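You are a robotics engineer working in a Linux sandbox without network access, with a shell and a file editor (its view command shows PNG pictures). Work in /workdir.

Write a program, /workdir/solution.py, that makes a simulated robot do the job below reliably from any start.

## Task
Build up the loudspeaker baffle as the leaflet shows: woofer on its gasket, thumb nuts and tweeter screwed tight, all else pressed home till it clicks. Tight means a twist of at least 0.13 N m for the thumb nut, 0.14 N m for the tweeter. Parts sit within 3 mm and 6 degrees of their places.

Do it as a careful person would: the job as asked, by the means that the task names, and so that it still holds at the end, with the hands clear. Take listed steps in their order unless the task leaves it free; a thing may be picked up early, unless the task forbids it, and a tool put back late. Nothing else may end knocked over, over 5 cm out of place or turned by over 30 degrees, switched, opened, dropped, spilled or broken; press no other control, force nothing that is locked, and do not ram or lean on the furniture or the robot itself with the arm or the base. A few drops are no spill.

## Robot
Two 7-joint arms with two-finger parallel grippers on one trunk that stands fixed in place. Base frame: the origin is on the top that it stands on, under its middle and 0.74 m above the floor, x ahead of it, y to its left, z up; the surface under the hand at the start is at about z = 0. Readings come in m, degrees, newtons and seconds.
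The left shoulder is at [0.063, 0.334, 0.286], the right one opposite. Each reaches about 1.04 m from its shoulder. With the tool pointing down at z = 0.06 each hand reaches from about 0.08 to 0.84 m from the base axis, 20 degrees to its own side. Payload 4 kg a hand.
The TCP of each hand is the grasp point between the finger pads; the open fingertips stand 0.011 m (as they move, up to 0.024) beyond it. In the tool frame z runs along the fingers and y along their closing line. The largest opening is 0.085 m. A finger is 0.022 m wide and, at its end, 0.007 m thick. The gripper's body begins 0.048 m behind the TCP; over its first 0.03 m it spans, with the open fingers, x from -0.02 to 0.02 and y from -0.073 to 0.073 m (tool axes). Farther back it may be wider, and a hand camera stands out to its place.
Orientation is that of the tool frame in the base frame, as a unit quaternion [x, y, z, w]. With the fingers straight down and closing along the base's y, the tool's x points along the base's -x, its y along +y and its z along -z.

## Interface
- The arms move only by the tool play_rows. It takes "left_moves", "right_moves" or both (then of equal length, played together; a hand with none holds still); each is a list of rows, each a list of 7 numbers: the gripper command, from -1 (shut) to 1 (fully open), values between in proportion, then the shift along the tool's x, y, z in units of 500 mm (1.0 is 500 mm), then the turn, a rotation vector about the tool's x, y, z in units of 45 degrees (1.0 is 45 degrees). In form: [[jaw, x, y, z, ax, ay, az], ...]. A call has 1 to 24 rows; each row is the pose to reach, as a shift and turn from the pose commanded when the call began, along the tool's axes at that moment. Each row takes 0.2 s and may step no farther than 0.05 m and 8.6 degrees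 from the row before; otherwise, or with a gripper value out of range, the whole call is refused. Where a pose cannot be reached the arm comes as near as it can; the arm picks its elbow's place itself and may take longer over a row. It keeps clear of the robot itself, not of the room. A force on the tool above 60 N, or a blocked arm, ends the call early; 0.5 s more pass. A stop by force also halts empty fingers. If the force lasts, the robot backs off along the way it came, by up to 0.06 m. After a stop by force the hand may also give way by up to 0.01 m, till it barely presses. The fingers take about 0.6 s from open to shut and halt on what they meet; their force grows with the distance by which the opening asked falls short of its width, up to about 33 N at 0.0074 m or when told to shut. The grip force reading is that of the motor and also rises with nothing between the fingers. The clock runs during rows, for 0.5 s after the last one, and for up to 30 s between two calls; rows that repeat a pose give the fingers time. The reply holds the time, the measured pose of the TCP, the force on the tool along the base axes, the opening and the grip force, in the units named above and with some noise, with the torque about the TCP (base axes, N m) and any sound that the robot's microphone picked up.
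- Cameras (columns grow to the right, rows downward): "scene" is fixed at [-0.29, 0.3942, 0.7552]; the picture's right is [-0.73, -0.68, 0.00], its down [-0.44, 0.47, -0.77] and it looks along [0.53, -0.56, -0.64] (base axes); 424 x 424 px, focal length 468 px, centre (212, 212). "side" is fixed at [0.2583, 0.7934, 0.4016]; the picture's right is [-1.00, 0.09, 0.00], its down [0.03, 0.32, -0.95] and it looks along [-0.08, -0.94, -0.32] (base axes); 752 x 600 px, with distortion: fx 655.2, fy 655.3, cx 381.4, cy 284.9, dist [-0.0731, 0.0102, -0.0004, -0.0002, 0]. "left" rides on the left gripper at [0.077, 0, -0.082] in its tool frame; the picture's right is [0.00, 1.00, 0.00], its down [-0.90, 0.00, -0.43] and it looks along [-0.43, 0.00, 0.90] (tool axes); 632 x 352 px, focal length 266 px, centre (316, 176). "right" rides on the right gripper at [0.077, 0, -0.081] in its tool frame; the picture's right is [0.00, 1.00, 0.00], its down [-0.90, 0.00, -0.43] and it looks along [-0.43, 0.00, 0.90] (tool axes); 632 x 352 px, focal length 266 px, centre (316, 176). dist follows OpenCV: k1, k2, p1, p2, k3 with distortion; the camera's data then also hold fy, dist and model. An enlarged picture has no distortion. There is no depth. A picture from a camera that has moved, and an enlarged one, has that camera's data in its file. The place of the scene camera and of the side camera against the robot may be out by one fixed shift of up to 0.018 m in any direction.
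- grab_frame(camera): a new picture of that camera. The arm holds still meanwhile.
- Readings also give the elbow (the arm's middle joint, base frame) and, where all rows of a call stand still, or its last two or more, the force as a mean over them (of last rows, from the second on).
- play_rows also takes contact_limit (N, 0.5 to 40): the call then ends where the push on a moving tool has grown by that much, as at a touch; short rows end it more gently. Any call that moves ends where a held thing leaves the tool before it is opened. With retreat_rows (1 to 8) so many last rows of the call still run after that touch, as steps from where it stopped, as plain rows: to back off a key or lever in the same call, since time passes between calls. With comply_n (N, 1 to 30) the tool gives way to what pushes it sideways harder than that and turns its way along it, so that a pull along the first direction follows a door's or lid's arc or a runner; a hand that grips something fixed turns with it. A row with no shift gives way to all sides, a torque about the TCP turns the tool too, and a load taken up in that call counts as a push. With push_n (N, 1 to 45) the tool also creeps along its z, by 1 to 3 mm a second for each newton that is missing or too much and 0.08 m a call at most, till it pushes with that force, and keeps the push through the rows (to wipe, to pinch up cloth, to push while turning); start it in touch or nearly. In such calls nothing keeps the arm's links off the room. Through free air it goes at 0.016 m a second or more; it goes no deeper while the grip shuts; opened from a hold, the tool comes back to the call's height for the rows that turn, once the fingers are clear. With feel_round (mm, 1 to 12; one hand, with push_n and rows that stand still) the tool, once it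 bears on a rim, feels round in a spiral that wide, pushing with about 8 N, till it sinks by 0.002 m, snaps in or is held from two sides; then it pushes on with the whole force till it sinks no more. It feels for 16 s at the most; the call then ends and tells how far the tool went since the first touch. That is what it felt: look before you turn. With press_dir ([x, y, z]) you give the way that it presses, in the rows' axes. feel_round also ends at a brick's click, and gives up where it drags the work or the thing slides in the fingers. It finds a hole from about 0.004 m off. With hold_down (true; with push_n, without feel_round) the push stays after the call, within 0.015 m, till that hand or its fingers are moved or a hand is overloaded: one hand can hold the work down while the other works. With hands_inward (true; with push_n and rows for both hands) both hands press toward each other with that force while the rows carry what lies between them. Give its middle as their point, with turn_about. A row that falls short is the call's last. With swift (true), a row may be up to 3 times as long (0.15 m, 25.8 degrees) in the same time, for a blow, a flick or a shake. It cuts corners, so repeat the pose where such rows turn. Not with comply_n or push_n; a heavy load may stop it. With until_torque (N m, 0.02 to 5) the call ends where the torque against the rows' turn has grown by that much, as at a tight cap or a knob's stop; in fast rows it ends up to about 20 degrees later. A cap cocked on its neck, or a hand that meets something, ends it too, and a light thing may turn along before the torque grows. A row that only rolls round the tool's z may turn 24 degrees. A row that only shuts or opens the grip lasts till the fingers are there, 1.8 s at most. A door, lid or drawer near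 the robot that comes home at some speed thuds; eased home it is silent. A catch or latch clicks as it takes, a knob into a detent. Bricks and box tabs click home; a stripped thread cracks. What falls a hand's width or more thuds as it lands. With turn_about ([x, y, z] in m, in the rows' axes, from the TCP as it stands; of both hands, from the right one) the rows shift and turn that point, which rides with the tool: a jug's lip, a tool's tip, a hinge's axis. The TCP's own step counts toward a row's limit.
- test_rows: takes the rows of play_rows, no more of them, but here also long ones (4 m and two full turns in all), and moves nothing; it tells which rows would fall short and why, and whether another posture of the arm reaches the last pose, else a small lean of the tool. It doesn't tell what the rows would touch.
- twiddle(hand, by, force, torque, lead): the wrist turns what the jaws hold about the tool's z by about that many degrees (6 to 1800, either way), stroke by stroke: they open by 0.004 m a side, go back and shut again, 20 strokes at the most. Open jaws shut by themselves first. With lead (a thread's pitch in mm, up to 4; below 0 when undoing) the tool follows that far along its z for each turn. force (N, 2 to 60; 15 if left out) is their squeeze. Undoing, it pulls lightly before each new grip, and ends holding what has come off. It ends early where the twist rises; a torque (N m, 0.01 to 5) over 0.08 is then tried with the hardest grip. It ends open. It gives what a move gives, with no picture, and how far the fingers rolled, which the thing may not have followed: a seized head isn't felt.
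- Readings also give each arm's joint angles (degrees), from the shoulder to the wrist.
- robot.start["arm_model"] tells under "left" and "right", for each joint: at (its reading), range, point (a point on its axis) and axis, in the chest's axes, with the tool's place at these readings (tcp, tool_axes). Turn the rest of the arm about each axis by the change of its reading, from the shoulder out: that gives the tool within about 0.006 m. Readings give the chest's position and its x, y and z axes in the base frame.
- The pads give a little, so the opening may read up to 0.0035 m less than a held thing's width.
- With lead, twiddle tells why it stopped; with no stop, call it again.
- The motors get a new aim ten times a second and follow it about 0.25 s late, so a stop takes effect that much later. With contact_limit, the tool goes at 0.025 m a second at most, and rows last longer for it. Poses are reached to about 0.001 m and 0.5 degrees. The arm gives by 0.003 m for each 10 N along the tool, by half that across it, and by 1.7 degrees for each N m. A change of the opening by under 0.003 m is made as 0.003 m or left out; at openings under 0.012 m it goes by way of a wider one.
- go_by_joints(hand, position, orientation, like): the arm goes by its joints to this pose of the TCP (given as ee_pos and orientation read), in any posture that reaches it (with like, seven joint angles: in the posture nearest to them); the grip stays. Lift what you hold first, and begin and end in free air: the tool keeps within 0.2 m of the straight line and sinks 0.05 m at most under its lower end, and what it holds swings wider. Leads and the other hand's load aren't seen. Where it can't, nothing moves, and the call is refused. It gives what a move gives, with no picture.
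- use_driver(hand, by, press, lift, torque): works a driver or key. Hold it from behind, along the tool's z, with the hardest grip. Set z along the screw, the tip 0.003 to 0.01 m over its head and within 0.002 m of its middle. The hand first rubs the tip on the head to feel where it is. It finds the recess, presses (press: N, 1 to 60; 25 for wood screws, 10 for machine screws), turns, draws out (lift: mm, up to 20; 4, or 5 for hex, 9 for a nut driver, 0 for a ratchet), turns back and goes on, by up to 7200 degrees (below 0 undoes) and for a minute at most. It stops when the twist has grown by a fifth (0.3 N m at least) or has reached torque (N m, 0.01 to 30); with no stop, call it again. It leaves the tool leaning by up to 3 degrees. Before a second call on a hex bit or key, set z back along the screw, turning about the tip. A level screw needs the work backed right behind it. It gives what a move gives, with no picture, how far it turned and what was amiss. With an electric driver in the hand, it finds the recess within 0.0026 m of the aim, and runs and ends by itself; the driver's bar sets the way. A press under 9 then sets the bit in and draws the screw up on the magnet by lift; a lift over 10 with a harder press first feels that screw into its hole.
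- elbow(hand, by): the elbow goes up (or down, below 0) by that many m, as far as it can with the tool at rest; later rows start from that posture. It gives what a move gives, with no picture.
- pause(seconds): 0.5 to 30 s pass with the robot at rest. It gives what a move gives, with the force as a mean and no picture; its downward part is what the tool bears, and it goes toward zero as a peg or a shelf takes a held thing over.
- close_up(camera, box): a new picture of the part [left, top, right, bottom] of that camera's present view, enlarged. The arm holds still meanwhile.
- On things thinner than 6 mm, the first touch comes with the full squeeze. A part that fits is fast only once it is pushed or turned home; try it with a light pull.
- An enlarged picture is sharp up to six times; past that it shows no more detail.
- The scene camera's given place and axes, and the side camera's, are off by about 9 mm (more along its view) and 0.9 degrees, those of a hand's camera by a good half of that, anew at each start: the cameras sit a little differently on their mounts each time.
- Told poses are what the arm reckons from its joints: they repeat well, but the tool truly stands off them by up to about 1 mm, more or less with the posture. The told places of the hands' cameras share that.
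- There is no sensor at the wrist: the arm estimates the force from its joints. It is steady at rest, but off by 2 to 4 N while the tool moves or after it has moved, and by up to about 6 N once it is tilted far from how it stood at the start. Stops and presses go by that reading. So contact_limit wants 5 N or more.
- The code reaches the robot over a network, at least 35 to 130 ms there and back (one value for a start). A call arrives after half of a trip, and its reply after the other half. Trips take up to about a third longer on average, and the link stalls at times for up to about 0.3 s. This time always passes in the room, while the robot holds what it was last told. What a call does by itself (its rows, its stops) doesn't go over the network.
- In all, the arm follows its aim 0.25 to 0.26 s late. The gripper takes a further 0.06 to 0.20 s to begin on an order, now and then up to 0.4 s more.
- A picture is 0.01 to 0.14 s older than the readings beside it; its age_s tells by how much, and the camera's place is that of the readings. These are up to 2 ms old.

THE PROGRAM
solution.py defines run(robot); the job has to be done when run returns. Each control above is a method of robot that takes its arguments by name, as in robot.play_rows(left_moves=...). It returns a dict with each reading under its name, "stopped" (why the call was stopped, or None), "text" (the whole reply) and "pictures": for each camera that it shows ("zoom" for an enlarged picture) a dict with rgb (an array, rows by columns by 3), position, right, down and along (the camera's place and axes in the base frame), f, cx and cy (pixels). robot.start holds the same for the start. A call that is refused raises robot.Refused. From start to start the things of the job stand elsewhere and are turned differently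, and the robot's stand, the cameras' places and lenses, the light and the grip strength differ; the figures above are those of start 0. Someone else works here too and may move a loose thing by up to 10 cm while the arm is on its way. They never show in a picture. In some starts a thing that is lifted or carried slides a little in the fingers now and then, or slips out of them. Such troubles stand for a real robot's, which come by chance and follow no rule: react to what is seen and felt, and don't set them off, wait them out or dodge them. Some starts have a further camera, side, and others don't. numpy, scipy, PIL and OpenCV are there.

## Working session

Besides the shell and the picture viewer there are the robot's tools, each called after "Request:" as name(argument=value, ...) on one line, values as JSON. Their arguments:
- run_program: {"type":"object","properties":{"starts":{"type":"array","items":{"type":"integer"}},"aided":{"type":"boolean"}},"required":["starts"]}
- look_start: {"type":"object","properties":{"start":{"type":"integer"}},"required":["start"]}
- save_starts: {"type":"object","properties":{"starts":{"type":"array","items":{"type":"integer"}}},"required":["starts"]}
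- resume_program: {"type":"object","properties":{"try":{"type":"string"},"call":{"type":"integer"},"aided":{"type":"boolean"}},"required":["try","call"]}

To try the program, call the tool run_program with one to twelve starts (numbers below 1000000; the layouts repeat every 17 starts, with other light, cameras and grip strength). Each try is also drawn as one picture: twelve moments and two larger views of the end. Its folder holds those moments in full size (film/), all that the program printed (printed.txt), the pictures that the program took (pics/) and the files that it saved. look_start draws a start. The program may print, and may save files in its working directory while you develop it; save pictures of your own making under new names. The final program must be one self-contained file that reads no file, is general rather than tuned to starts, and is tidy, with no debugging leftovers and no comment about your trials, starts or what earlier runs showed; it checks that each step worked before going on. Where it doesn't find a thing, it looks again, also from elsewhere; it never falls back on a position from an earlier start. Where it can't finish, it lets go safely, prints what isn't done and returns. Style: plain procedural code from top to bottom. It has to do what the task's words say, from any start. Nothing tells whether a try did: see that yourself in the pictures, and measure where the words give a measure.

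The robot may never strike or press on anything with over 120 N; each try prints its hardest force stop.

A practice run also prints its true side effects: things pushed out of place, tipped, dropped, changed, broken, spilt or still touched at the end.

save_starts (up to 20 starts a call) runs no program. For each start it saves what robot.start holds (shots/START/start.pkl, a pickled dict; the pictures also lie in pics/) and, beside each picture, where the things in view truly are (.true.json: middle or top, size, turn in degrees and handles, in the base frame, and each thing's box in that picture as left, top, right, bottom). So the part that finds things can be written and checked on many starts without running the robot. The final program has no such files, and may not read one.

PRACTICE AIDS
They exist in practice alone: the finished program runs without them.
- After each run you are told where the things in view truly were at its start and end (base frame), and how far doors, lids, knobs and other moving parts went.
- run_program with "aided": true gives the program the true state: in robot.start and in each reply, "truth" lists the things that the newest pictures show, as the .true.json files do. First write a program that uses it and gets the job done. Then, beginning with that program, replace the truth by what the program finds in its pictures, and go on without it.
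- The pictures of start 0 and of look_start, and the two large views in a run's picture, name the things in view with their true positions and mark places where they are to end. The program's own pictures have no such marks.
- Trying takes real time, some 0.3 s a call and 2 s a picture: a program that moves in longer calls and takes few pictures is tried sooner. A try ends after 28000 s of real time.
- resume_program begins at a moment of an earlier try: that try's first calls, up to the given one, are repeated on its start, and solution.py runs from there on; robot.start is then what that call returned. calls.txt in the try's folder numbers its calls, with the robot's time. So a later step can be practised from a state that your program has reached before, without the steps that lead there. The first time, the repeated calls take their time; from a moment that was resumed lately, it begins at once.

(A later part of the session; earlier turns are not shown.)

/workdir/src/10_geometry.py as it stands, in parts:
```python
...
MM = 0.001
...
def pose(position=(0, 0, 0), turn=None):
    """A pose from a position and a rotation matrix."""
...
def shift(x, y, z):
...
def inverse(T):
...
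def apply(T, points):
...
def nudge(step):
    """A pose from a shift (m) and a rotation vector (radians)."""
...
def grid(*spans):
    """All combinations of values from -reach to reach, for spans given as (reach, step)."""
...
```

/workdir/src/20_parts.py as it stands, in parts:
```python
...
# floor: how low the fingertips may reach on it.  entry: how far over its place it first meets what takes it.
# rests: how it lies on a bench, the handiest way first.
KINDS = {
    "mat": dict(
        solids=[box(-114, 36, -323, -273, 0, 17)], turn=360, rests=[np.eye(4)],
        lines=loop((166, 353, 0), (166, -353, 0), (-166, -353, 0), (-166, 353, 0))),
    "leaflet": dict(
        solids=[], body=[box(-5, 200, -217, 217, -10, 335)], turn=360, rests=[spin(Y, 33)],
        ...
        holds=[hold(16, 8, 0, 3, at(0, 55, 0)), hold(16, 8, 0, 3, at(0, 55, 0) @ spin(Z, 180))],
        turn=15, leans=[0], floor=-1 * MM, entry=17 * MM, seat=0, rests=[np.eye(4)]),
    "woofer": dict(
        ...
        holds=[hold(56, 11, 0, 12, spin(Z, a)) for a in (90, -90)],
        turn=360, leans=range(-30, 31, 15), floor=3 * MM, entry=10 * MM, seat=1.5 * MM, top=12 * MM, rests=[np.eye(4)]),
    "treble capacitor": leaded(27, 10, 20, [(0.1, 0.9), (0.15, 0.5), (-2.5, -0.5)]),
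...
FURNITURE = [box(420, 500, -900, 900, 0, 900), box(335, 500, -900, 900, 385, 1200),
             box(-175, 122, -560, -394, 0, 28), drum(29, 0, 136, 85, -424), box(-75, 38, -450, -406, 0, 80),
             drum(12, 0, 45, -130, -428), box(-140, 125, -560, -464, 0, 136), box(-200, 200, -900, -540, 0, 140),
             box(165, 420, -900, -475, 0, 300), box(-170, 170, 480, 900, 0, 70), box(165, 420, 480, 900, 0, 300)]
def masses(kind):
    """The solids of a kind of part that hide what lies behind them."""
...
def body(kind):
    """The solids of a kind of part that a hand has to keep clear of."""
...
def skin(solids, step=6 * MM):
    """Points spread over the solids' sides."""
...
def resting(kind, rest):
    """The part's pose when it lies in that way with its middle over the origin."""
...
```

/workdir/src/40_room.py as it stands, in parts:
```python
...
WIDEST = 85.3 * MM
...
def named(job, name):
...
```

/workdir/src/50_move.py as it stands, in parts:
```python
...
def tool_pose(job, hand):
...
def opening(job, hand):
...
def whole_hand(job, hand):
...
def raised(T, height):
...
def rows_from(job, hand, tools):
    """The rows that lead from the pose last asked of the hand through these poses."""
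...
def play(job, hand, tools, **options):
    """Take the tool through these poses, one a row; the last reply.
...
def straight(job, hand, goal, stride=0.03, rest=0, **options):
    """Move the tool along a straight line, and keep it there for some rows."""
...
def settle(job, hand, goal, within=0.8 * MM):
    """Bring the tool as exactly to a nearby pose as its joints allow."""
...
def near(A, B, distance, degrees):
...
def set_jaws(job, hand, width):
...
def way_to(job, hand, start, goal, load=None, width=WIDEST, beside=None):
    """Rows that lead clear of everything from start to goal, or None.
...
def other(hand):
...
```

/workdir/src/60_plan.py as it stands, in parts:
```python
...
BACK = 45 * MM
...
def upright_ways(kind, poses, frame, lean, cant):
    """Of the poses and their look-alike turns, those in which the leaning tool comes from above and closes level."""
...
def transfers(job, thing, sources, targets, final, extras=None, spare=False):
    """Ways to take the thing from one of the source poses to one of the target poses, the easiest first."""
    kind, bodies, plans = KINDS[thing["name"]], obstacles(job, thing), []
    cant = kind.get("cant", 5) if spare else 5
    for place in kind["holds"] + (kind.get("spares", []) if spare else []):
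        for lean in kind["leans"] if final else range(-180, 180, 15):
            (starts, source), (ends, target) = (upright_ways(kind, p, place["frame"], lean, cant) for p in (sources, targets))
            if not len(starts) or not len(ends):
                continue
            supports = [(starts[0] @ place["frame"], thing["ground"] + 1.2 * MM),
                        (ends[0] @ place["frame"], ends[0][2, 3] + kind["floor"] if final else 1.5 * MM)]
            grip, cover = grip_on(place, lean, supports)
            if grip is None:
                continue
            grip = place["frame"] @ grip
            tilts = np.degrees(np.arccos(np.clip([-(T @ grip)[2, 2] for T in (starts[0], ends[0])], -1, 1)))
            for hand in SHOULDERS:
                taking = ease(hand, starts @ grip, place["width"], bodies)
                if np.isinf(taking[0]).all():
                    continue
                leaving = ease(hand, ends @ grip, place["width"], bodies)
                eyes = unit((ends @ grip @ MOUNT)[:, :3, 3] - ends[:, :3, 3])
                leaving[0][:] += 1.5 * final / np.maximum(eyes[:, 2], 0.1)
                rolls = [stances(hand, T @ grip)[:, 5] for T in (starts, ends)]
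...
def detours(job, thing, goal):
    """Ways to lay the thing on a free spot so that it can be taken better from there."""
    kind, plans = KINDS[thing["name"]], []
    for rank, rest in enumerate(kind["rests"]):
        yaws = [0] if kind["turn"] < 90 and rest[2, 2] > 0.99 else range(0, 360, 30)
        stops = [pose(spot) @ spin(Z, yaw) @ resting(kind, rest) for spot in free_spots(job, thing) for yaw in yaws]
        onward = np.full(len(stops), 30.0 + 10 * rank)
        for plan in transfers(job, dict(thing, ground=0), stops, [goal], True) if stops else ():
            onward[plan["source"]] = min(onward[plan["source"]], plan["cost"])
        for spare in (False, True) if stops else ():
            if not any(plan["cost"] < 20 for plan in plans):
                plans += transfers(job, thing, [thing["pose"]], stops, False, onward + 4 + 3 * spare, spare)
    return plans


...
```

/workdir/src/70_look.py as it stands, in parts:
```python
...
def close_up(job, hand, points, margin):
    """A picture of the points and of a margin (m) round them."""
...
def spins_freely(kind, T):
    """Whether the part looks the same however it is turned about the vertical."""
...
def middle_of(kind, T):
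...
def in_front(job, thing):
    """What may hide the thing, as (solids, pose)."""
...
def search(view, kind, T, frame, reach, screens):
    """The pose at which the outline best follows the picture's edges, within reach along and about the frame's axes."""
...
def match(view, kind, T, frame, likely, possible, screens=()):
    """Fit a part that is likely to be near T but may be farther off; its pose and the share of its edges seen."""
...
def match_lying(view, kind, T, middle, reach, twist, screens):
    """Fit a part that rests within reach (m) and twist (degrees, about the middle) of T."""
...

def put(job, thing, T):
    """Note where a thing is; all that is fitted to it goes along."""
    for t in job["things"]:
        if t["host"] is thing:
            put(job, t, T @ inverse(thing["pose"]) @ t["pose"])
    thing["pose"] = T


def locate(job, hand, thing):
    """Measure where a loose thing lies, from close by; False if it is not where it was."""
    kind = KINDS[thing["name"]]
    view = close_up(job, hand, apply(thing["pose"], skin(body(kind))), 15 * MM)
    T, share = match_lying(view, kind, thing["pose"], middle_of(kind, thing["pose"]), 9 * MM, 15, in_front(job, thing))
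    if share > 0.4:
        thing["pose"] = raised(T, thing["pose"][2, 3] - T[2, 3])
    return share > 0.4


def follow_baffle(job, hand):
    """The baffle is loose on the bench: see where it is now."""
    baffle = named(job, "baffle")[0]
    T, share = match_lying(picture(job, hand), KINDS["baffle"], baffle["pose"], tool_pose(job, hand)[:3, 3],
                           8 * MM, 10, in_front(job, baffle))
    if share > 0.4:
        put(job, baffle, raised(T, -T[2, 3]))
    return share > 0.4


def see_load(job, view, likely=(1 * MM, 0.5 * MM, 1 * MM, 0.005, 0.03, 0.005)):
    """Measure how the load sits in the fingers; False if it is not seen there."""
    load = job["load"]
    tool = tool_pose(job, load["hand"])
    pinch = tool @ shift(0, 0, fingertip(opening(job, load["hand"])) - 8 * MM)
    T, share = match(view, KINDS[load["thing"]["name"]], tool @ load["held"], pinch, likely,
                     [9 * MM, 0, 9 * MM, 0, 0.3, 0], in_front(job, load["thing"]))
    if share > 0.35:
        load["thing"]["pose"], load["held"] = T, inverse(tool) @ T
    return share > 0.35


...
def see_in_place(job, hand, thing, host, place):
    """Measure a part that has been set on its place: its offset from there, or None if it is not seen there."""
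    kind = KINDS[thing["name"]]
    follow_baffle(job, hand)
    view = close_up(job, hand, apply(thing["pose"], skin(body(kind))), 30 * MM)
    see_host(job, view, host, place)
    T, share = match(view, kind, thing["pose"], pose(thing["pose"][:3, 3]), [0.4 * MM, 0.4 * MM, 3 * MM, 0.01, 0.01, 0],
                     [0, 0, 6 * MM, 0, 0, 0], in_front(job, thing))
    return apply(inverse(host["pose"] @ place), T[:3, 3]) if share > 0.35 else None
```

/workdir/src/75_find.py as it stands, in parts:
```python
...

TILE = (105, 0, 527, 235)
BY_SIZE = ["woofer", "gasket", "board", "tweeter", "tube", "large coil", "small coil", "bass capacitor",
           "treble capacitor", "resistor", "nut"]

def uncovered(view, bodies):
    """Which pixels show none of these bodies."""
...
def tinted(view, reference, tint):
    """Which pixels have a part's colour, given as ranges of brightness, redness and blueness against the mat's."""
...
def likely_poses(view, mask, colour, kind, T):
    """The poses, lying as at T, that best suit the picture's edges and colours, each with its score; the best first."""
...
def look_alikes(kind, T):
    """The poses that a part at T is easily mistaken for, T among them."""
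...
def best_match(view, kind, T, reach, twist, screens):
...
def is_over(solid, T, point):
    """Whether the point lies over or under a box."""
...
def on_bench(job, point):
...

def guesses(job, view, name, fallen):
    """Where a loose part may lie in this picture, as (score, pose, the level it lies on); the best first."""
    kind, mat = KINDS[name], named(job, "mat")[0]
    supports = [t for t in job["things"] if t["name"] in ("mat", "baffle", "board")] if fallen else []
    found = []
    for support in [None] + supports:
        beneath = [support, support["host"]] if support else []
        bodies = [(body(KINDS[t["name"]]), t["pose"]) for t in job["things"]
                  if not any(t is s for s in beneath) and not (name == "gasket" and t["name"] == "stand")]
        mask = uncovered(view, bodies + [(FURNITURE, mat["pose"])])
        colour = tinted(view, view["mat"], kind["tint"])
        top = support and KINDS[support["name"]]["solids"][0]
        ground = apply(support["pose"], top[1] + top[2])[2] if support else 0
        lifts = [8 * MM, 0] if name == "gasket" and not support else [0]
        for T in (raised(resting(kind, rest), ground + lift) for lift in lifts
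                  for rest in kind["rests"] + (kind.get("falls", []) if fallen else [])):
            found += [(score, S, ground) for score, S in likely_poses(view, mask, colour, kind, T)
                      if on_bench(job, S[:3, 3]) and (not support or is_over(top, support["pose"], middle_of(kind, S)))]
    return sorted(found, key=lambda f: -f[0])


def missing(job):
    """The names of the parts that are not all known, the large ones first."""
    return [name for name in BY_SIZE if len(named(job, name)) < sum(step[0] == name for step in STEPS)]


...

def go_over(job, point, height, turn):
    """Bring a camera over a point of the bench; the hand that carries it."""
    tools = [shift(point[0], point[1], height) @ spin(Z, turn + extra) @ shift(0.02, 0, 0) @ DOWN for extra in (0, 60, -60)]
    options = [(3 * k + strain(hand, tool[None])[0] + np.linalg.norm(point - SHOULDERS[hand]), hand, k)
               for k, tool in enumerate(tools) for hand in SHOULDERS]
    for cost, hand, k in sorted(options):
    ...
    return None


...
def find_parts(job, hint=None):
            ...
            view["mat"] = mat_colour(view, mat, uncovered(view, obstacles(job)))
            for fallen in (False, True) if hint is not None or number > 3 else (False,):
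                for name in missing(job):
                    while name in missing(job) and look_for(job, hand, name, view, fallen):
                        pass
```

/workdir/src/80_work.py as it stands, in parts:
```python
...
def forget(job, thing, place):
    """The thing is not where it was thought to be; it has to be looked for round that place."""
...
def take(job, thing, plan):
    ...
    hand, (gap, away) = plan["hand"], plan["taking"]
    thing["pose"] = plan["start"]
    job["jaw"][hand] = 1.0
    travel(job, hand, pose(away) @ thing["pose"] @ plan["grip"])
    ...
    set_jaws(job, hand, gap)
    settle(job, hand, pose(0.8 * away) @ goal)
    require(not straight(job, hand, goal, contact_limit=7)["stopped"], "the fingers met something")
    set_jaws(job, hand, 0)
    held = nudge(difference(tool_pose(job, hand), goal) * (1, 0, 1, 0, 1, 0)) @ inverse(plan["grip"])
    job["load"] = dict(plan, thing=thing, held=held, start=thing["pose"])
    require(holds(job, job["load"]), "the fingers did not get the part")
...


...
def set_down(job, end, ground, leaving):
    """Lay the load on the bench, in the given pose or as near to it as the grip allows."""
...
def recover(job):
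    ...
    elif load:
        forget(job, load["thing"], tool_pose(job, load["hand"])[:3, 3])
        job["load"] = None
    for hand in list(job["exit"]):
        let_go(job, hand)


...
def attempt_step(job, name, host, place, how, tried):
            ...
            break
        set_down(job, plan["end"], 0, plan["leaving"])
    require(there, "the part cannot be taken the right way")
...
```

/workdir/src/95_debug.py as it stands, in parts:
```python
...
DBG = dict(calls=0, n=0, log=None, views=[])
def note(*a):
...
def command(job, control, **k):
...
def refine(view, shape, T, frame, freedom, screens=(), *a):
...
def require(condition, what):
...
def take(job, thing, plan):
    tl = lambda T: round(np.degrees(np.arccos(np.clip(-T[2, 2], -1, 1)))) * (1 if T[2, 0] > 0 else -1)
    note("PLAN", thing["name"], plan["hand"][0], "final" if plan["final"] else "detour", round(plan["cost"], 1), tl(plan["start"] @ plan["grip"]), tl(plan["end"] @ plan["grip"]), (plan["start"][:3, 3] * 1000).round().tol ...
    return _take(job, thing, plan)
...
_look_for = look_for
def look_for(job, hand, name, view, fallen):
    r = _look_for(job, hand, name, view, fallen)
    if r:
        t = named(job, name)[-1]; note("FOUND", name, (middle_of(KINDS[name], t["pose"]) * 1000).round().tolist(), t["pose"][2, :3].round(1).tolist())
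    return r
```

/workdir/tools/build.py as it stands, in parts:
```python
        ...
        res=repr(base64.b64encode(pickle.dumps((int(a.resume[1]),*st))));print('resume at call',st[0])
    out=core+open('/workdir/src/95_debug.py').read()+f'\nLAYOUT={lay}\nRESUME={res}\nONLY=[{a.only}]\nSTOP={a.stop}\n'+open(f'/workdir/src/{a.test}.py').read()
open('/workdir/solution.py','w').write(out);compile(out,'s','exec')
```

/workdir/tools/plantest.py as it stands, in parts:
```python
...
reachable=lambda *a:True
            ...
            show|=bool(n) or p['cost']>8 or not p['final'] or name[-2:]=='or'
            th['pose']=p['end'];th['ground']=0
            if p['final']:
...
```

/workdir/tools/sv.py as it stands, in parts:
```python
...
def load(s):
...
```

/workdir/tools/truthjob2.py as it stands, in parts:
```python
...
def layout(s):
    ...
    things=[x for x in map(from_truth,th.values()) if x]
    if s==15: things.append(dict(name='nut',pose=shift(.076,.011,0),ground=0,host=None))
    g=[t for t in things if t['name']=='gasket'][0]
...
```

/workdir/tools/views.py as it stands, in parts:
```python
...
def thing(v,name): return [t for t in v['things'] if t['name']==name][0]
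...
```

```bash
cd /workdir && python - <<'E'
s=open('src/70_look.py').read()
s=s.replace('''def put(job, thing, T):''','''def match_aslant(view, kind, T, screens, most):
    """Fit a part that lies near T but leans on something, by up to so many degrees more or less."""
    eye, middle, points = view["pose"][:3, 3], middle_of(kind, T), apply(T, skin(body(kind)))
    twist, fits = 0 if spins_freely(kind, T) else 0.1, []
    for tilt in np.radians(grid((most, 10), (most, 10), (0, 1))):
        move = pose(middle) @ nudge([0, 0, 0, *tilt]) @ pose(-middle)
        rise = points[:, 2].min() - apply(move, points)[:, 2].min()
        frame = pose(middle + (eye - middle) * rise / (eye - middle)[2])
        S = search(view, kind, frame @ pose(-middle) @ move @ T, frame, np.array([7 * MM, 7 * MM, 0, 0, 0, twist]), screens)
        for _ in range(2):
            S, share = refine(view, kind, S, frame, [2 * MM, 2 * MM, 3 * MM, 0.06, 0.06, 0.03], screens)
        fits.append((S, share))
    return max(fits, key=lambda fit: fit[1])


def put(job, thing, T):''')
a=s.index('def locate(');b=s.index('def follow_baffle(')
s=s[:a]+'''def locate(job, hand, thing):
    """Measure where a loose thing lies, from close by; False if it is not where it was."""
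    kind, T, screens = KINDS[thing["name"]], thing["pose"], in_front(job, thing)
    view = close_up(job, hand, apply(T, skin(body(kind))), 15 * MM)
    if thing["ground"][2, 2] > 0.9999:
        S, share = match_lying(view, kind, T, middle_of(kind, T), 9 * MM, 15, screens)
        S = raised(S, T[2, 3] - S[2, 3])
    else:
        S, share = match_aslant(view, kind, T, screens, 10)
    if share > kind.get("sure", 0.48):
        thing.update(pose=S, ground=S @ inverse(T) @ thing["ground"])
    return share > kind.get("sure", 0.48)


'''+s[b:]
s=s.replace('''    T, share = match(view, KINDS[load["thing"]["name"]], tool @ load["held"], pinch, likely,
                     [9 * MM, 0, 9 * MM, 0, 0.3, 0], in_front(job, load["thing"]))
    if share > 0.35:
        load["thing"]["pose"], load["held"] = T, inverse(tool) @ T
    return share > 0.35
''','''    kind = KINDS[load["thing"]["name"]]
    T, share = match(view, kind, tool @ load["held"], pinch, likely, [9 * MM, 0, 9 * MM, 0, 0.3, 0],
                     in_front(job, load["thing"]))
    if share > kind.get("sure", 0.48):
        load["thing"]["pose"], load["held"] = T, inverse(tool) @ T
    return share > kind.get("sure", 0.48)
''')
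s=s.replace('''T[:3, 3]) if share > 0.35 else None''','''T[:3, 3]) if share > kind.get("sure", 0.48) else None''')
open('src/70_look.py','w').write(s)

s=open('src/20_parts.py').read()
s=s.replace("entry=17 * MM, seat=0, rests","entry=17 * MM, seat=0, sure=0.6, rests").replace("entry=10 * MM, seat=1.5 * MM, top=12 * MM, rests","entry=10 * MM, seat=1.5 * MM, top=12 * MM, sure=0.65,\n        rests")
s=s.replace("# rests: how it lies on a bench, the handiest way first.","# rests: how it lies on a bench, the handiest way first.  falls: how else it may lie after a fall.\n# sure: the share of its outline that a picture has to show, where that is more than usual.")
open('src/20_parts.py','w').write(s)

s=open('src/75_find.py').read()
a=s.index('def guesses(');b=s.index('def missing(')
s=s[:a]+'''def guesses(job, view, name, fallen):
    """Where a loose part may lie in this picture, as (score, pose, the level it lies on); the best first."""
    kind, mat = KINDS[name], named(job, "mat")[0]
    beneath = GROUNDS if fallen else ["stand"] if name == "gasket" else []
    bodies = [(body(KINDS[t["name"]]), t["pose"]) for t in job["things"] if t["name"] not in beneath]
    mask, colour = uncovered(view, bodies + [(FURNITURE, mat["pose"])]), tinted(view, view["mat"], kind["tint"])
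    found = []
    for support in [None] + [t for t in job["things"] if fallen and t["name"] in ("mat", "baffle", "board")]:
        top = support and KINDS[support["name"]]["solids"][0]
        level = apply(support["pose"], top[1] + top[2])[2] if support else 0
        lifts = [8 * MM, 0] if name == "gasket" and not support else [0]
        for T in (raised(resting(kind, rest), level + lift) for lift in lifts
                  for rest in kind["rests"] + (kind.get("falls", []) if fallen else [])):
            found += [(score, S, level) for score, S in likely_poses(view, mask, colour, kind, T)
                      if on_bench(job, S[:3, 3]) and (not support or is_over(top, support["pose"], middle_of(kind, S)))]
    return sorted(found, key=lambda f: -f[0])


'''+s[b:]
a=s.index('def look_for(');b=s.index('def go_over(')
s=s[:a]+'''def look_for(job, hand, name, view, fallen):
    """Note a part that the picture shows and that an enlarged picture confirms; False if there is none."""
    kind = KINDS[name]
    screens = [(masses(KINDS[t["name"]]), t["pose"]) for t in job["things"] if not (fallen and t["name"] in GROUNDS)]
    reach = 0.2 * np.ptp(skin(body(kind)), axis=0).max()
    rough = [(*best_match(view, kind, T, min(reach, 16 * MM), 8, screens), score, level)
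             for score, T, level in guesses(job, view, name, fallen)[:8 if fallen else 6]]
    fits = []
    for T, share, _, level in sorted(rough, key=lambda r: -r[1] - 0.3 * r[2])[:3]:
        if share < (0.25 if fallen else 0.45):
            continue
        zoom = close_up(job, hand, apply(T, skin(body(kind))), 15 * MM)
        S, share = best_match(zoom, kind, T, 6 * MM, 8, screens)
        S, ground = raised(S, T[2, 3] - S[2, 3]), shift(0, 0, level)
        fits.append((share, S, ground))
        for S in look_alikes(kind, S) if fallen and share < 0.8 else ():
            aslant, share = match_aslant(zoom, kind, S, screens, 20)
            fits.append((share - 0.1, aslant, aslant @ inverse(S) @ ground))
        if max(fit[0] for fit in fits) > (0.8 if fallen else 0.55):
            break
    share, T, ground = max(fits + [(0, None, None)], key=lambda fit: fit[0])
    if share > 0.55:
        job["things"].append(dict(name=name, pose=T, ground=ground, host=None))
        if name == "gasket" and not named(job, "stand"):
            S, _ = best_match(zoom, KINDS["stand"], pose(T[:3, 3] * (1, 1, 0)), 5 * MM, 45, screens)
            job["things"].append(dict(name="stand", pose=S, host=None))
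    return share > 0.55


'''+s[b:]
s=s.replace('''            for fallen in (False, True) if hint is not None or number > 3 else (False,):
                for name in missing(job):
                    while name in missing(job) and look_for(job, hand, name, view, fallen):
                        pass
''','''            for name in missing(job):
                while name in missing(job) and look_for(job, hand, name, view, hint is not None or number > 3):
                    pass
''')
s=s.replace('TILE = (105, 0, 527, 235)\n','TILE = (105, 0, 527, 235)\nGROUNDS = ["mat", "stand", "baffle", "board"]  # what a fallen part may lie on\n')
open('src/75_find.py','w').write(s)

s=open('src/60_plan.py').read()
s=s.replace('''    for place in kind["holds"] + (kind.get("spares", []) if spare else []):
        for lean in kind["leans"] if final else range(-180, 180, 15):
            (starts, source), (ends, target) = (upright_ways(kind, p, place["frame"], lean, cant) for p in (sources, targets))
            if not len(starts) or not len(ends):
                continue
            supports = [(starts[0] @ place["frame"], thing["ground"] + 1.2 * MM),
''','''    level = inverse(thing["ground"])
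    for place in kind["holds"] + (kind.get("spares", []) if spare else []):
        for lean in kind["leans"] if final else range(-180, 180, 15):
            starts, source = upright_ways(kind, level @ sources, place["frame"], lean, cant)
            ends, target = upright_ways(kind, targets, place["frame"], lean, cant)
            if not len(starts) or not len(ends):
                continue
            supports = [(starts[0] @ place["frame"], min(1.2 * MM, kind["floor"] + 1.2 * MM)),
''')
s=s.replace('''            grip = place["frame"] @ grip
''','''            grip, starts = place["frame"] @ grip, thing["ground"] @ starts
''')
s=s.replace("dict(thing, ground=0)","dict(thing, ground=np.eye(4))")
open('src/60_plan.py','w').write(s)

s=open('src/80_work.py').read()
s=s.replace('set_down(job, plan["end"], 0, plan["leaving"])','set_down(job, plan["end"], np.eye(4), plan["leaving"])')
s=s.replace('''    settle(job, hand, pose(0.8 * away) @ goal)
    require(not straight(job, hand, goal, contact_limit=7)["stopped"], "the fingers met something")
    set_jaws(job, hand, 0)
    held''','''    settle(job, hand, pose(0.8 * away) @ goal)
    straight(job, hand, goal, contact_limit=7)
    require(near(tool_pose(job, hand), goal, 3 * MM, 3), "the fingers met something")
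    set_jaws(job, hand, 0)
    held''')
s=s.replace('''    thing["pose"] = plan["start"]
    job["jaw"][hand] = 1.0''','''    thing["pose"] = plan["start"]
    job["jaw"][hand] = 1.0''')
s=s.replace('''        forget(job, load["thing"], tool_pose(job, load["hand"])[:3, 3])
        job["load"] = None
''','''        forget(job, load["thing"], tool_pose(job, load["hand"])[:3, 3])
        job["load"] = None
        job["exit"].setdefault(load["hand"], (opening(job, load["hand"]), Z, job["aim"][load["hand"]][2, 3] + BACK))
''')
open('src/80_work.py','w').write(s)
E
sed -i "s/ground=0/ground=np.eye(4)/; s/th\['ground'\]=0/th['ground']=np.eye(4)/" tools/truthjob.py tools/truthjob2.py tools/plantest.py; grep -n ground tools/truthjob*.py | cut -c1-200
cat > src/96_drop.py <<'E'
RNG = None; DROPPED = set()
_travel = travel
def travel(job, hand, goal, load=None):
    global RNG
    if RNG is None: RNG = np.random.default_rng(int(np.asarray(job["robot"].start["pictures"]["scene"]["rgb"]).sum()) % 100000)
    if not load or DBG.get("step") in DROPPED or DBG.get("step") not in DROPS: return _travel(job, hand, goal, load)
    DROPPED.add(DBG["step"])
    tools = way_to(job, hand, job["aim"][hand], goal, load, opening(job, hand), whole_hand(job, other(hand)))
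    require(tools and reachable(job, hand, tools), "no way leads there")
    k = int(RNG.integers(0, max(len(tools) - 2, 1)))
    first = max(k - 16, 0)
    if first: play(job, hand, tools[:first])
    some = tools[first:k + 3]; rows = rows_from(job, hand, some)
    for r in rows[hand + "_moves"][k - first:]: r[0] = min(2 * (load["width"] + 8 * MM) / WIDEST - 1, 1)
    command(job, "play_rows", **rows); job["aim"][hand] = tool_pose(job, hand)
    job["jaw"][hand] = rows[hand + "_moves"][-1][0]; play(job, hand, [job["aim"][hand]] * 2)
    note("DROP", load["thing"]["name"], k, len(tools), (tools[k][:3, 3] * 1000).round().tolist())
    require(False, "dropped")
_checkpoint = checkpoint
def checkpoint(job, k): DBG["step"] = k; _checkpoint(job, k)
_screw = screw_tight
def screw_tight(job, thing, host, place):
    if DBG["step"] in (2,): _screw(job, thing, host, place)
def true_yaw(job, hand):
    t = command(job, "grab_frame", camera=hand).get("truth", []); p = tool_pose(job, hand)[:2, 3]
    DBG["views"].append(dict(call=DBG["calls"]))
    return [x["yaw"] for x in t if "nut" in x["name"] and np.linalg.norm(np.array(x["centre"][:2]) - p) < 0.01], [x["yaw"] for x in t if "baffle" in x["name"]]
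_nip = nip_up
def nip_up(job, hand, degrees):
    a = true_yaw(job, hand); _nip(job, hand, degrees); note("NIP", a, true_yaw(job, hand))
DROPS = set(range(15))
E
cat src/99_test.py >> src/96_drop.py
python - <<'E'
s=open('/workdir/src/95_debug.py').read()
s=s.replace('''t["pose"][2, :3].round(1).tolist())
    return r''','''t["pose"][2, :3].round(2).tolist(), "slant %.0f" % np.degrees(np.arccos(min(t["ground"][2, 2], 1))))
    if fallen:
        note("TRUE", "; ".join("%s %s t%s" % (x["name"][-6:], (np.array(x["centre"]) * 1000).round().astype(int).tolist(), x.get("tilt")) for x in DBG.get("truth") or [] if name.split()[0] in x["name"] and ("gasket" in x["name"]) == (name == "gasket")))
    return r''')
s=s.replace('''    note("PLAN",''','''    note("PLAN",''')
open('/workdir/src/95_debug.py','w').write(s)
E
python tools/build.py --only 0,1,2,6,7 --test 96_drop; timeout 500 python tools/plantest.py 1 2
```

```text
tools/truthjob.py:10:    return dict(name=name,pose=shift(c[0],c[1],z)@spin(Z,t['yaw'])@resting(k,R_),ground=np.eye(4),host=None)
tools/truthjob.py:17:    things.append(dict(name='stand',pose=shift(0,0,-g['pose'][2,3])@g['pose']@spin(Z,45),ground=np.eye(4),host=None))
tools/truthjob2.py:7:    if s==15: things.append(dict(name='nut',pose=shift(.076,.011,0),ground=np.eye(4),host=None))
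tools/truthjob2.py:9:    things.append(dict(name='stand',pose=shift(0,0,-g['pose'][2,3])@g['pose']@spin(Z,45),ground=np.eye(4),host=None))
1 27s treb:L-35/55(5)[-60,38,195 0.9s] resi:L0/0(12)>L-35/55(5)[-60,38,195 0.9s] bass:R0/0(8)>L-30/60(5)[-59,38,225 1.0s] tube:R-15/-3(11)>L-33/60(3)[-45,38,259 0.5s]
2 17s treb:R60/-30(9)[120,38,195 0.6s] resi:R0/0(10)>R55/-35(8)[120,38,195 0.6s] bass:R60/-30(9)[119,38,195 0.5s] smal:L30/30(2)[-74,32,229 0.3s] tube:R-33/60(4)[-165,38,259 0.3s] tube:R-3/-3(6)>L-33/60(3)[-89,38,259 0.8s]
```

```bash
cd /workdir && ls && ls src tools && wc -l src/*.py solution.py
```

```text
pics
runs
shots
solution.py
src
src_bak_0320
src_bak_0540
start0
summ.txt
tools
src:
10_geometry.py
20_parts.py
30_edges.py
40_room.py
50_move.py
60_plan.py
70_look.py
75_find.py
80_work.py
90_run.py
95_debug.py
96_drop.py
96_exp.py
96_map.py
96_torque.py
97_survey.py
98_pos.py
99_test.py

tools:
build.py
lg.py
lg.sh
maps.py
off.py
plantest.py
shares.py
sheet.py
summ.py
sv.py
truthjob.py
truthjob2.py
views.py
xlib.py
    80 src/10_geometry.py
   181 src/20_parts.py
   173 src/30_edges.py
   188 src/40_room.py
   166 src/50_move.py
   133 src/60_plan.py
   230 src/70_look.py
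   225 src/75_find.py
   387 src/80_work.py
    18 src/90_run.py
    77 src/95_debug.py
    52 src/96_drop.py
    57 src/96_exp.py
    41 src/96_map.py
    41 src/96_torque.py
    23 src/97_survey.py
    19 src/98_pos.py
    21 src/99_test.py
  1915 solution.py
  4027 total
```

```bash
cd /workdir && cat src/10_geometry.py src/20_parts.py
```

```text
import re
from itertools import islice

import cv2
import numpy as np
from scipy.spatial.transform import Rotation

MM = 0.001
X, Y, Z = np.eye(3)


# ---------------------------------------------------------------- poses (4 x 4 matrices)

def pose(position=(0, 0, 0), turn=None):
    """A pose from a position and a rotation matrix."""
    out = np.eye(4)
    out[:3, 3] = position
    if turn is not None:
        out[:3, :3] = turn
    return out


def shift(x, y, z):
    return pose((x, y, z))


def spin(axis, degrees):
    return pose(turn=Rotation.from_rotvec(np.radians(degrees) * np.asarray(axis, float)).as_matrix())


def inverse(T):
    return np.linalg.inv(T)


def apply(T, points):
    return np.asarray(points) @ T[:3, :3].T + T[:3, 3]


def unit(v):
    v = np.asarray(v, float)
    return v / np.maximum(np.linalg.norm(v, axis=-1, keepdims=True), 1e-12)


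def axes(z, x):
    """The rotation whose z is given and whose x is nearest to the given x."""
    z = unit(z)
    x = unit(x - z * np.dot(x, z))
    return np.column_stack([x, np.cross(z, x), z])


def nudge(step):
    """A pose from a shift (m) and a rotation vector (radians)."""
    return pose(step[:3], cv2.Rodrigues(np.asarray(step[3:], float))[0])


def difference(A, B):
    """The shift and rotation vector that lead from A to B, in A's axes."""
    D = inverse(A) @ B
    return np.concatenate([D[:3, 3], Rotation.from_matrix(D[:3, :3]).as_rotvec()])


def apart(A, B):
    """Distance (m) and angle (degrees) between two poses."""
    d = difference(A, B)
    return np.linalg.norm(d[:3]), np.degrees(np.linalg.norm(d[3:]))


def heading(v):
    return np.degrees(np.arctan2(v[1], v[0]))


def wrap(degrees, period=360):
    return (degrees + period / 2) % period - period / 2


def grid(*spans):
    """All combinations of values from -reach to reach, for spans given as (reach, step)."""
    values = [np.arange(-round(reach / step), round(reach / step) + 1) * step for reach, step in spans]
    return np.stack(np.meshgrid(*values, indexing="ij"), -1).reshape(-1, len(spans))


# ---------------------------------------------------------------- the parts (given in mm, z up as assembled)

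def box(x0, x1, y0, y1, z0, z1):
    return "box", np.array([x0 + x1, y0 + y1, z0 + z1]) * MM / 2, np.array([x1 - x0, y1 - y0, z1 - z0]) * MM / 2


def drum(radius, z0, z1, x=0, y=0):
    return "drum", np.array([x, y, (z0 + z1) / 2]) * MM, np.array([radius, radius, (z1 - z0) / 2]) * MM


def ring(radius, z, x=0, y=0):
    return np.array([x, y, z]) * MM, radius * MM


def line(a, b):
    return np.array(a) * MM, np.array(b) * MM


def loop(*corners):
    return [line(a, b) for a, b in zip(corners, corners[1:] + corners[:1])]


def at(x, y, z):
    return shift(x * MM, y * MM, z * MM)


def hold(width, half, low, high, frame=np.eye(4), fenced=False):
    """Where the pads may lie: they close along the frame's y, on a face from -half to half and from low to high.

    On a fenced face they may not reach beyond low.
    """
    x, z = np.meshgrid(np.linspace(-half, half, 5), np.linspace(low, high, 15))
    return dict(frame=frame, width=width * MM, face=np.column_stack([x.ravel(), z.ravel()]) * MM,
                fences=[(np.eye(4), low * MM)] if fenced else [])


GREY = [(-1.5, 0.25), (0.05, 0.3), (-0.19, -0.02)]


def leaded(length, thickness, height, tint):
    middle, half = at(0, 0, height / 2), thickness / 2 - 0.5
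    return dict(tint=tint, solids=[box(-length / 2, length / 2, -thickness / 2, thickness / 2, 0, height),
                                   drum(0.8, -8, 0, -7.5), drum(0.8, -8, 0, 7.5)], rounding=0.8 * MM,
                holds=[hold(length, half, 0, height, spin(Z, 90))],
                spares=[hold(length, half, 0, height / 2, middle @ spin(Z, 90) @ spin(Y, a), True) for a in (0, 180)]
                + [hold(height, half, 9, length / 2, middle @ spin(Z, 90) @ spin(X, a), True) for a in (90, -90)],
                turn=180, leans=range(-60, 61, 5), floor=0, entry=8 * MM, seat=0, top=height * MM,
                rests=[spin(X, 90)], falls=[spin(Y, 90), spin(X, 180)])


def coil(radius):
    return dict(tint=GREY, solids=[drum(radius, 0, 2), drum(radius, 18, 20)], bulk=[drum(radius - 1.5, 2, 18)],
                rings=[ring(3.25, 20)], holds=[hold(2 * radius, 2, 0, 20)],
                turn=15, leans=range(-45, 46, 15), floor=1.5 * MM, entry=13.5 * MM, seat=1.5 * MM, top=20 * MM,
                rests=[np.eye(4)], falls=[spin(X, 90)])


FOOTPRINTS = [(1.65, 13.55, 5), (-17.5, 16.05, 6.5), (20.8, 20.05, 4.6)]
EARS = [(x, y) for x in (-47.4, 47.4) for y in (-47.4, 47.4)]

# solids have edges that a picture shows; bulk only hides things and is in the way; rings and lines are further edges.
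# turn: the part is the same after so many degrees.  leans: how the tool may lean against its z when fitting it.
# floor: how low the fingertips may reach on it.  entry: how far over its place it first meets what takes it.
# rests: how it lies on a bench, the handiest way first.  falls: how else it may lie after a fall.
# sure: the share of its outline that a picture has to show, where that is more than usual.
KINDS = {
    "mat": dict(
        solids=[box(-114, 36, -323, -273, 0, 17)], turn=360, rests=[np.eye(4)],
        lines=loop((166, 353, 0), (166, -353, 0), (-166, -353, 0), (-166, 353, 0))),
    "leaflet": dict(
        solids=[], body=[box(-5, 200, -217, 217, -10, 335)], turn=360, rests=[spin(Y, 33)],
        lines=loop((0, -57, 11), (0, -184, 11), (0, -184, 73), (0, -57, 73))
        + loop((0, 210, 0), (0, -210, 0), (0, -210, 320), (0, 210, 320))),
    "baffle": dict(
        tint=[(-0.5, 1), (0.1, 0.7), (-0.9, -0.1)],
        solids=[box(-160, 160, -90, 90, 0, 18), drum(4, 18, 28, 136, 72), drum(2.7, 18, 28, 136, -72),
                *(drum(2.5, 18, 35, x - 80, y) for x, y in EARS)],
        rings=[ring(44.6, 18, -80), ring(19.2, 18, 30), ring(15.1, 18, 30, 64), ring(15.1, 18, 30, -64)],
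        turn=360, rests=[np.eye(4)]),
    "stand": dict(solids=[box(-67, 67, -8, 8, 0, 8), box(-8, 8, -67, 67, 0, 8)], turn=90, rests=[np.eye(4)]),
    "gasket": dict(
        tint=[(-0.7, 0.1), (0.26, 0.6), (-0.4, -0.1)],
        solids=[], bulk=[], rings=[ring(63, 3), ring(47, 3)], body=[drum(63, 0, 3)],
        holds=[hold(16, 8, 0, 3, at(0, 55, 0)), hold(16, 8, 0, 3, at(0, 55, 0) @ spin(Z, 180))],
        turn=15, leans=[0], floor=-1 * MM, entry=17 * MM, seat=0, sure=0.6, rests=[np.eye(4)]),
    "woofer": dict(
        tint=GREY,
        solids=[drum(60, 0, 3), drum(28, 36, 50.5), *(drum(9, 0, 3, x, y) for x, y in EARS)],
        bulk=[drum(40, 3, 11), drum(32, 11, 21), drum(24, 21, 36), drum(26.5, 50, 52)],
        rings=[ring(26.5, 52), ring(47, 3), *(ring(3, 3, x, y) for x, y in EARS)],
        holds=[hold(56, 2, 36, 50, spin(Z, a)) for a in (0, 30, 60)],
        turn=90, leans=[0], floor=32 * MM, entry=14 * MM, seat=0, rests=[np.eye(4)]),
    "nut": dict(
        tint=[(-1, 1.3), (-0.05, 0.7), (-2.5, -0.4)],
        solids=[drum(8.3, 1, 13)], rings=[ring(7.5, 14), ring(2.7, 14)], bulk=[drum(7.5, 0, 14)],
        holds=[hold(16.5, 1.5, 1, 13)], turn=15, leans=range(-45, 46, 15), floor=5 * MM, entry=11 * MM, seat=4.7 * MM,
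        top=14 * MM, pitch=0.8, nip=40, rests=[np.eye(4)], falls=[spin(X, 90)]),
    "tweeter": dict(
        tint=GREY,
        solids=[drum(18.8, 0, 12), drum(25.7, 12, 28), drum(16.2, 28, 36)],
        holds=[hold(51.5, 2, 12, 28)], turn=15, leans=range(-45, 46, 15), floor=15 * MM, entry=12 * MM, seat=4.5 * MM,
        top=36 * MM, pitch=2.3, nip=4, rests=[np.eye(4)]),
    "board": dict(
        tint=[(-0.7, 0.4), (-0.8, -0.08), (-0.6, -0.15)],
        solids=[box(-28, 28, -80, 80, 0, 12), drum(3, 12, 25.5, -3, 52), drum(3, 12, 25.5, -3, -50.7)],
        rings=[ring(4.5, 12, 18, 72), ring(3.16, 12, 18, -72),
               *(ring(2.3, 12, x, y) for x in (-7.5, 7.5) for y, _, _ in FOOTPRINTS)],
        printed=[edge for y, a, b in FOOTPRINTS for a, b in ((a, b), (a - 1, b - 1))
                 for edge in loop((a, y + b, 12), (a, y - b, 12), (-a, y - b, 12), (-a, y + b, 12))],
        holds=[hold(56, 11, 0, 12, spin(Z, a)) for a in (90, -90)],
        turn=360, leans=range(-30, 31, 15), floor=3 * MM, entry=10 * MM, seat=1.5 * MM, top=12 * MM, sure=0.65,
        rests=[np.eye(4)]),
    "treble capacitor": leaded(27, 10, 20, [(0.1, 0.9), (0.15, 0.5), (-2.5, -0.5)]),
    "bass capacitor": leaded(32, 13, 25, [(-1.3, 0.3), (0.6, 2), (-0.4, 0.05)]),
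    "resistor": leaded(40, 9, 16, [(0.35, 1.4), (0.02, 0.24), (-0.19, 0)]),
    "large coil": coil(19),
    "small coil": coil(14.5),
    "tube": dict(
        tint=GREY,
        solids=[drum(15, 0, 80), drum(18, 12, 15)], rings=[ring(13, 0), ring(13, 80)],
        holds=[hold(30, 2, 48, 76)], spares=[hold(30, 2, 18, 44, fenced=True)], cant=16, turn=15, leans=range(-60, 61, 15), floor=40 * MM, entry=12 * MM, seat=1.5 * MM, top=80 * MM, span=21 * MM,
        rests=[np.eye(4), spin(Y, 92.7)], falls=[spin(X, 180)]),
}

# The leaflet's steps: the part, what takes it, its place there, and how it is made fast.
STEPS = [
    ("gasket", "baffle", at(-80, 0, 18), "lay"),
    ("woofer", "baffle", at(-80, 0, 21), "lay"),
    *(("nut", "baffle", at(x - 80, y, 24), "screw") for x, y in (EARS[0], EARS[3], EARS[1], EARS[2])),
    ("tweeter", "baffle", at(30, 0, 6), "screw"),
    ("board", "baffle", at(118, 0, 18), "press"),
    ("treble capacitor", "board", at(0, 1.65, 12), "plug"),
    ("resistor", "board", at(0, 20.8, 12), "plug"),
    ("bass capacitor", "board", at(0, -17.5, 12), "plug"),
    ("large coil", "board", at(-3, -50.7, 12), "press"),
    ("small coil", "board", at(-3, 52, 12), "press"),
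    ("tube", "baffle", at(30, 64, 6), "press"),
    ("tube", "baffle", at(30, -64, 6), "press"),
]

TWIST = 0.2  # N m, well over what counts as tight

# What must not be touched, with some air round it: the robot's own posts (base frame), the room (the mat's frame).
POSTS = [drum(62, 0, 340, 60, 330), drum(62, 0, 340, 60, -330), drum(54, 0, 90), box(-120, 88, -33, 33, 78, 120),
         box(-150, 10, -25, 25, 100, 600)]
FURNITURE = [box(420, 500, -900, 900, 0, 900), box(335, 500, -900, 900, 385, 1200),
             box(-175, 122, -560, -394, 0, 28), drum(29, 0, 136, 85, -424), box(-75, 38, -450, -406, 0, 80),
             drum(12, 0, 45, -130, -428), box(-140, 125, -560, -464, 0, 136), box(-200, 200, -900, -540, 0, 140),
             box(165, 420, -900, -475, 0, 300), box(-170, 170, 480, 900, 0, 70), box(165, 420, 480, 900, 0, 300)]


def masses(kind):
    """The solids of a kind of part that hide what lies behind them."""
    return kind["solids"] + kind.get("bulk", [])


def body(kind):
    """The solids of a kind of part that a hand has to keep clear of."""
    return kind.get("body") or masses(kind)


def skin(solids, step=6 * MM):
    """Points spread over the solids' sides."""
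    points = []
    for shape, middle, half in solids:
        x, y, z = (np.linspace(-h, h, int(2 * h / step) + 2) for h in half)
        if shape == "drum":
            rim = ring_points(np.zeros(3), half[0], step)[0]
        else:
            rim = np.array([(a, b, 0) for a in x for b in y if abs(a) == half[0] or abs(b) == half[1]])
        points += [middle + rim + height * Z for height in z]
    return np.concatenate(points)


def resting(kind, rest):
    """The part's pose when it lies in that way with its middle over the origin."""
    points = apply(rest, skin(body(kind)))
    middle = (points.min(0) + points.max(0)) / 2
    return shift(-middle[0], -middle[1], -points[:, 2].min()) @ rest
```

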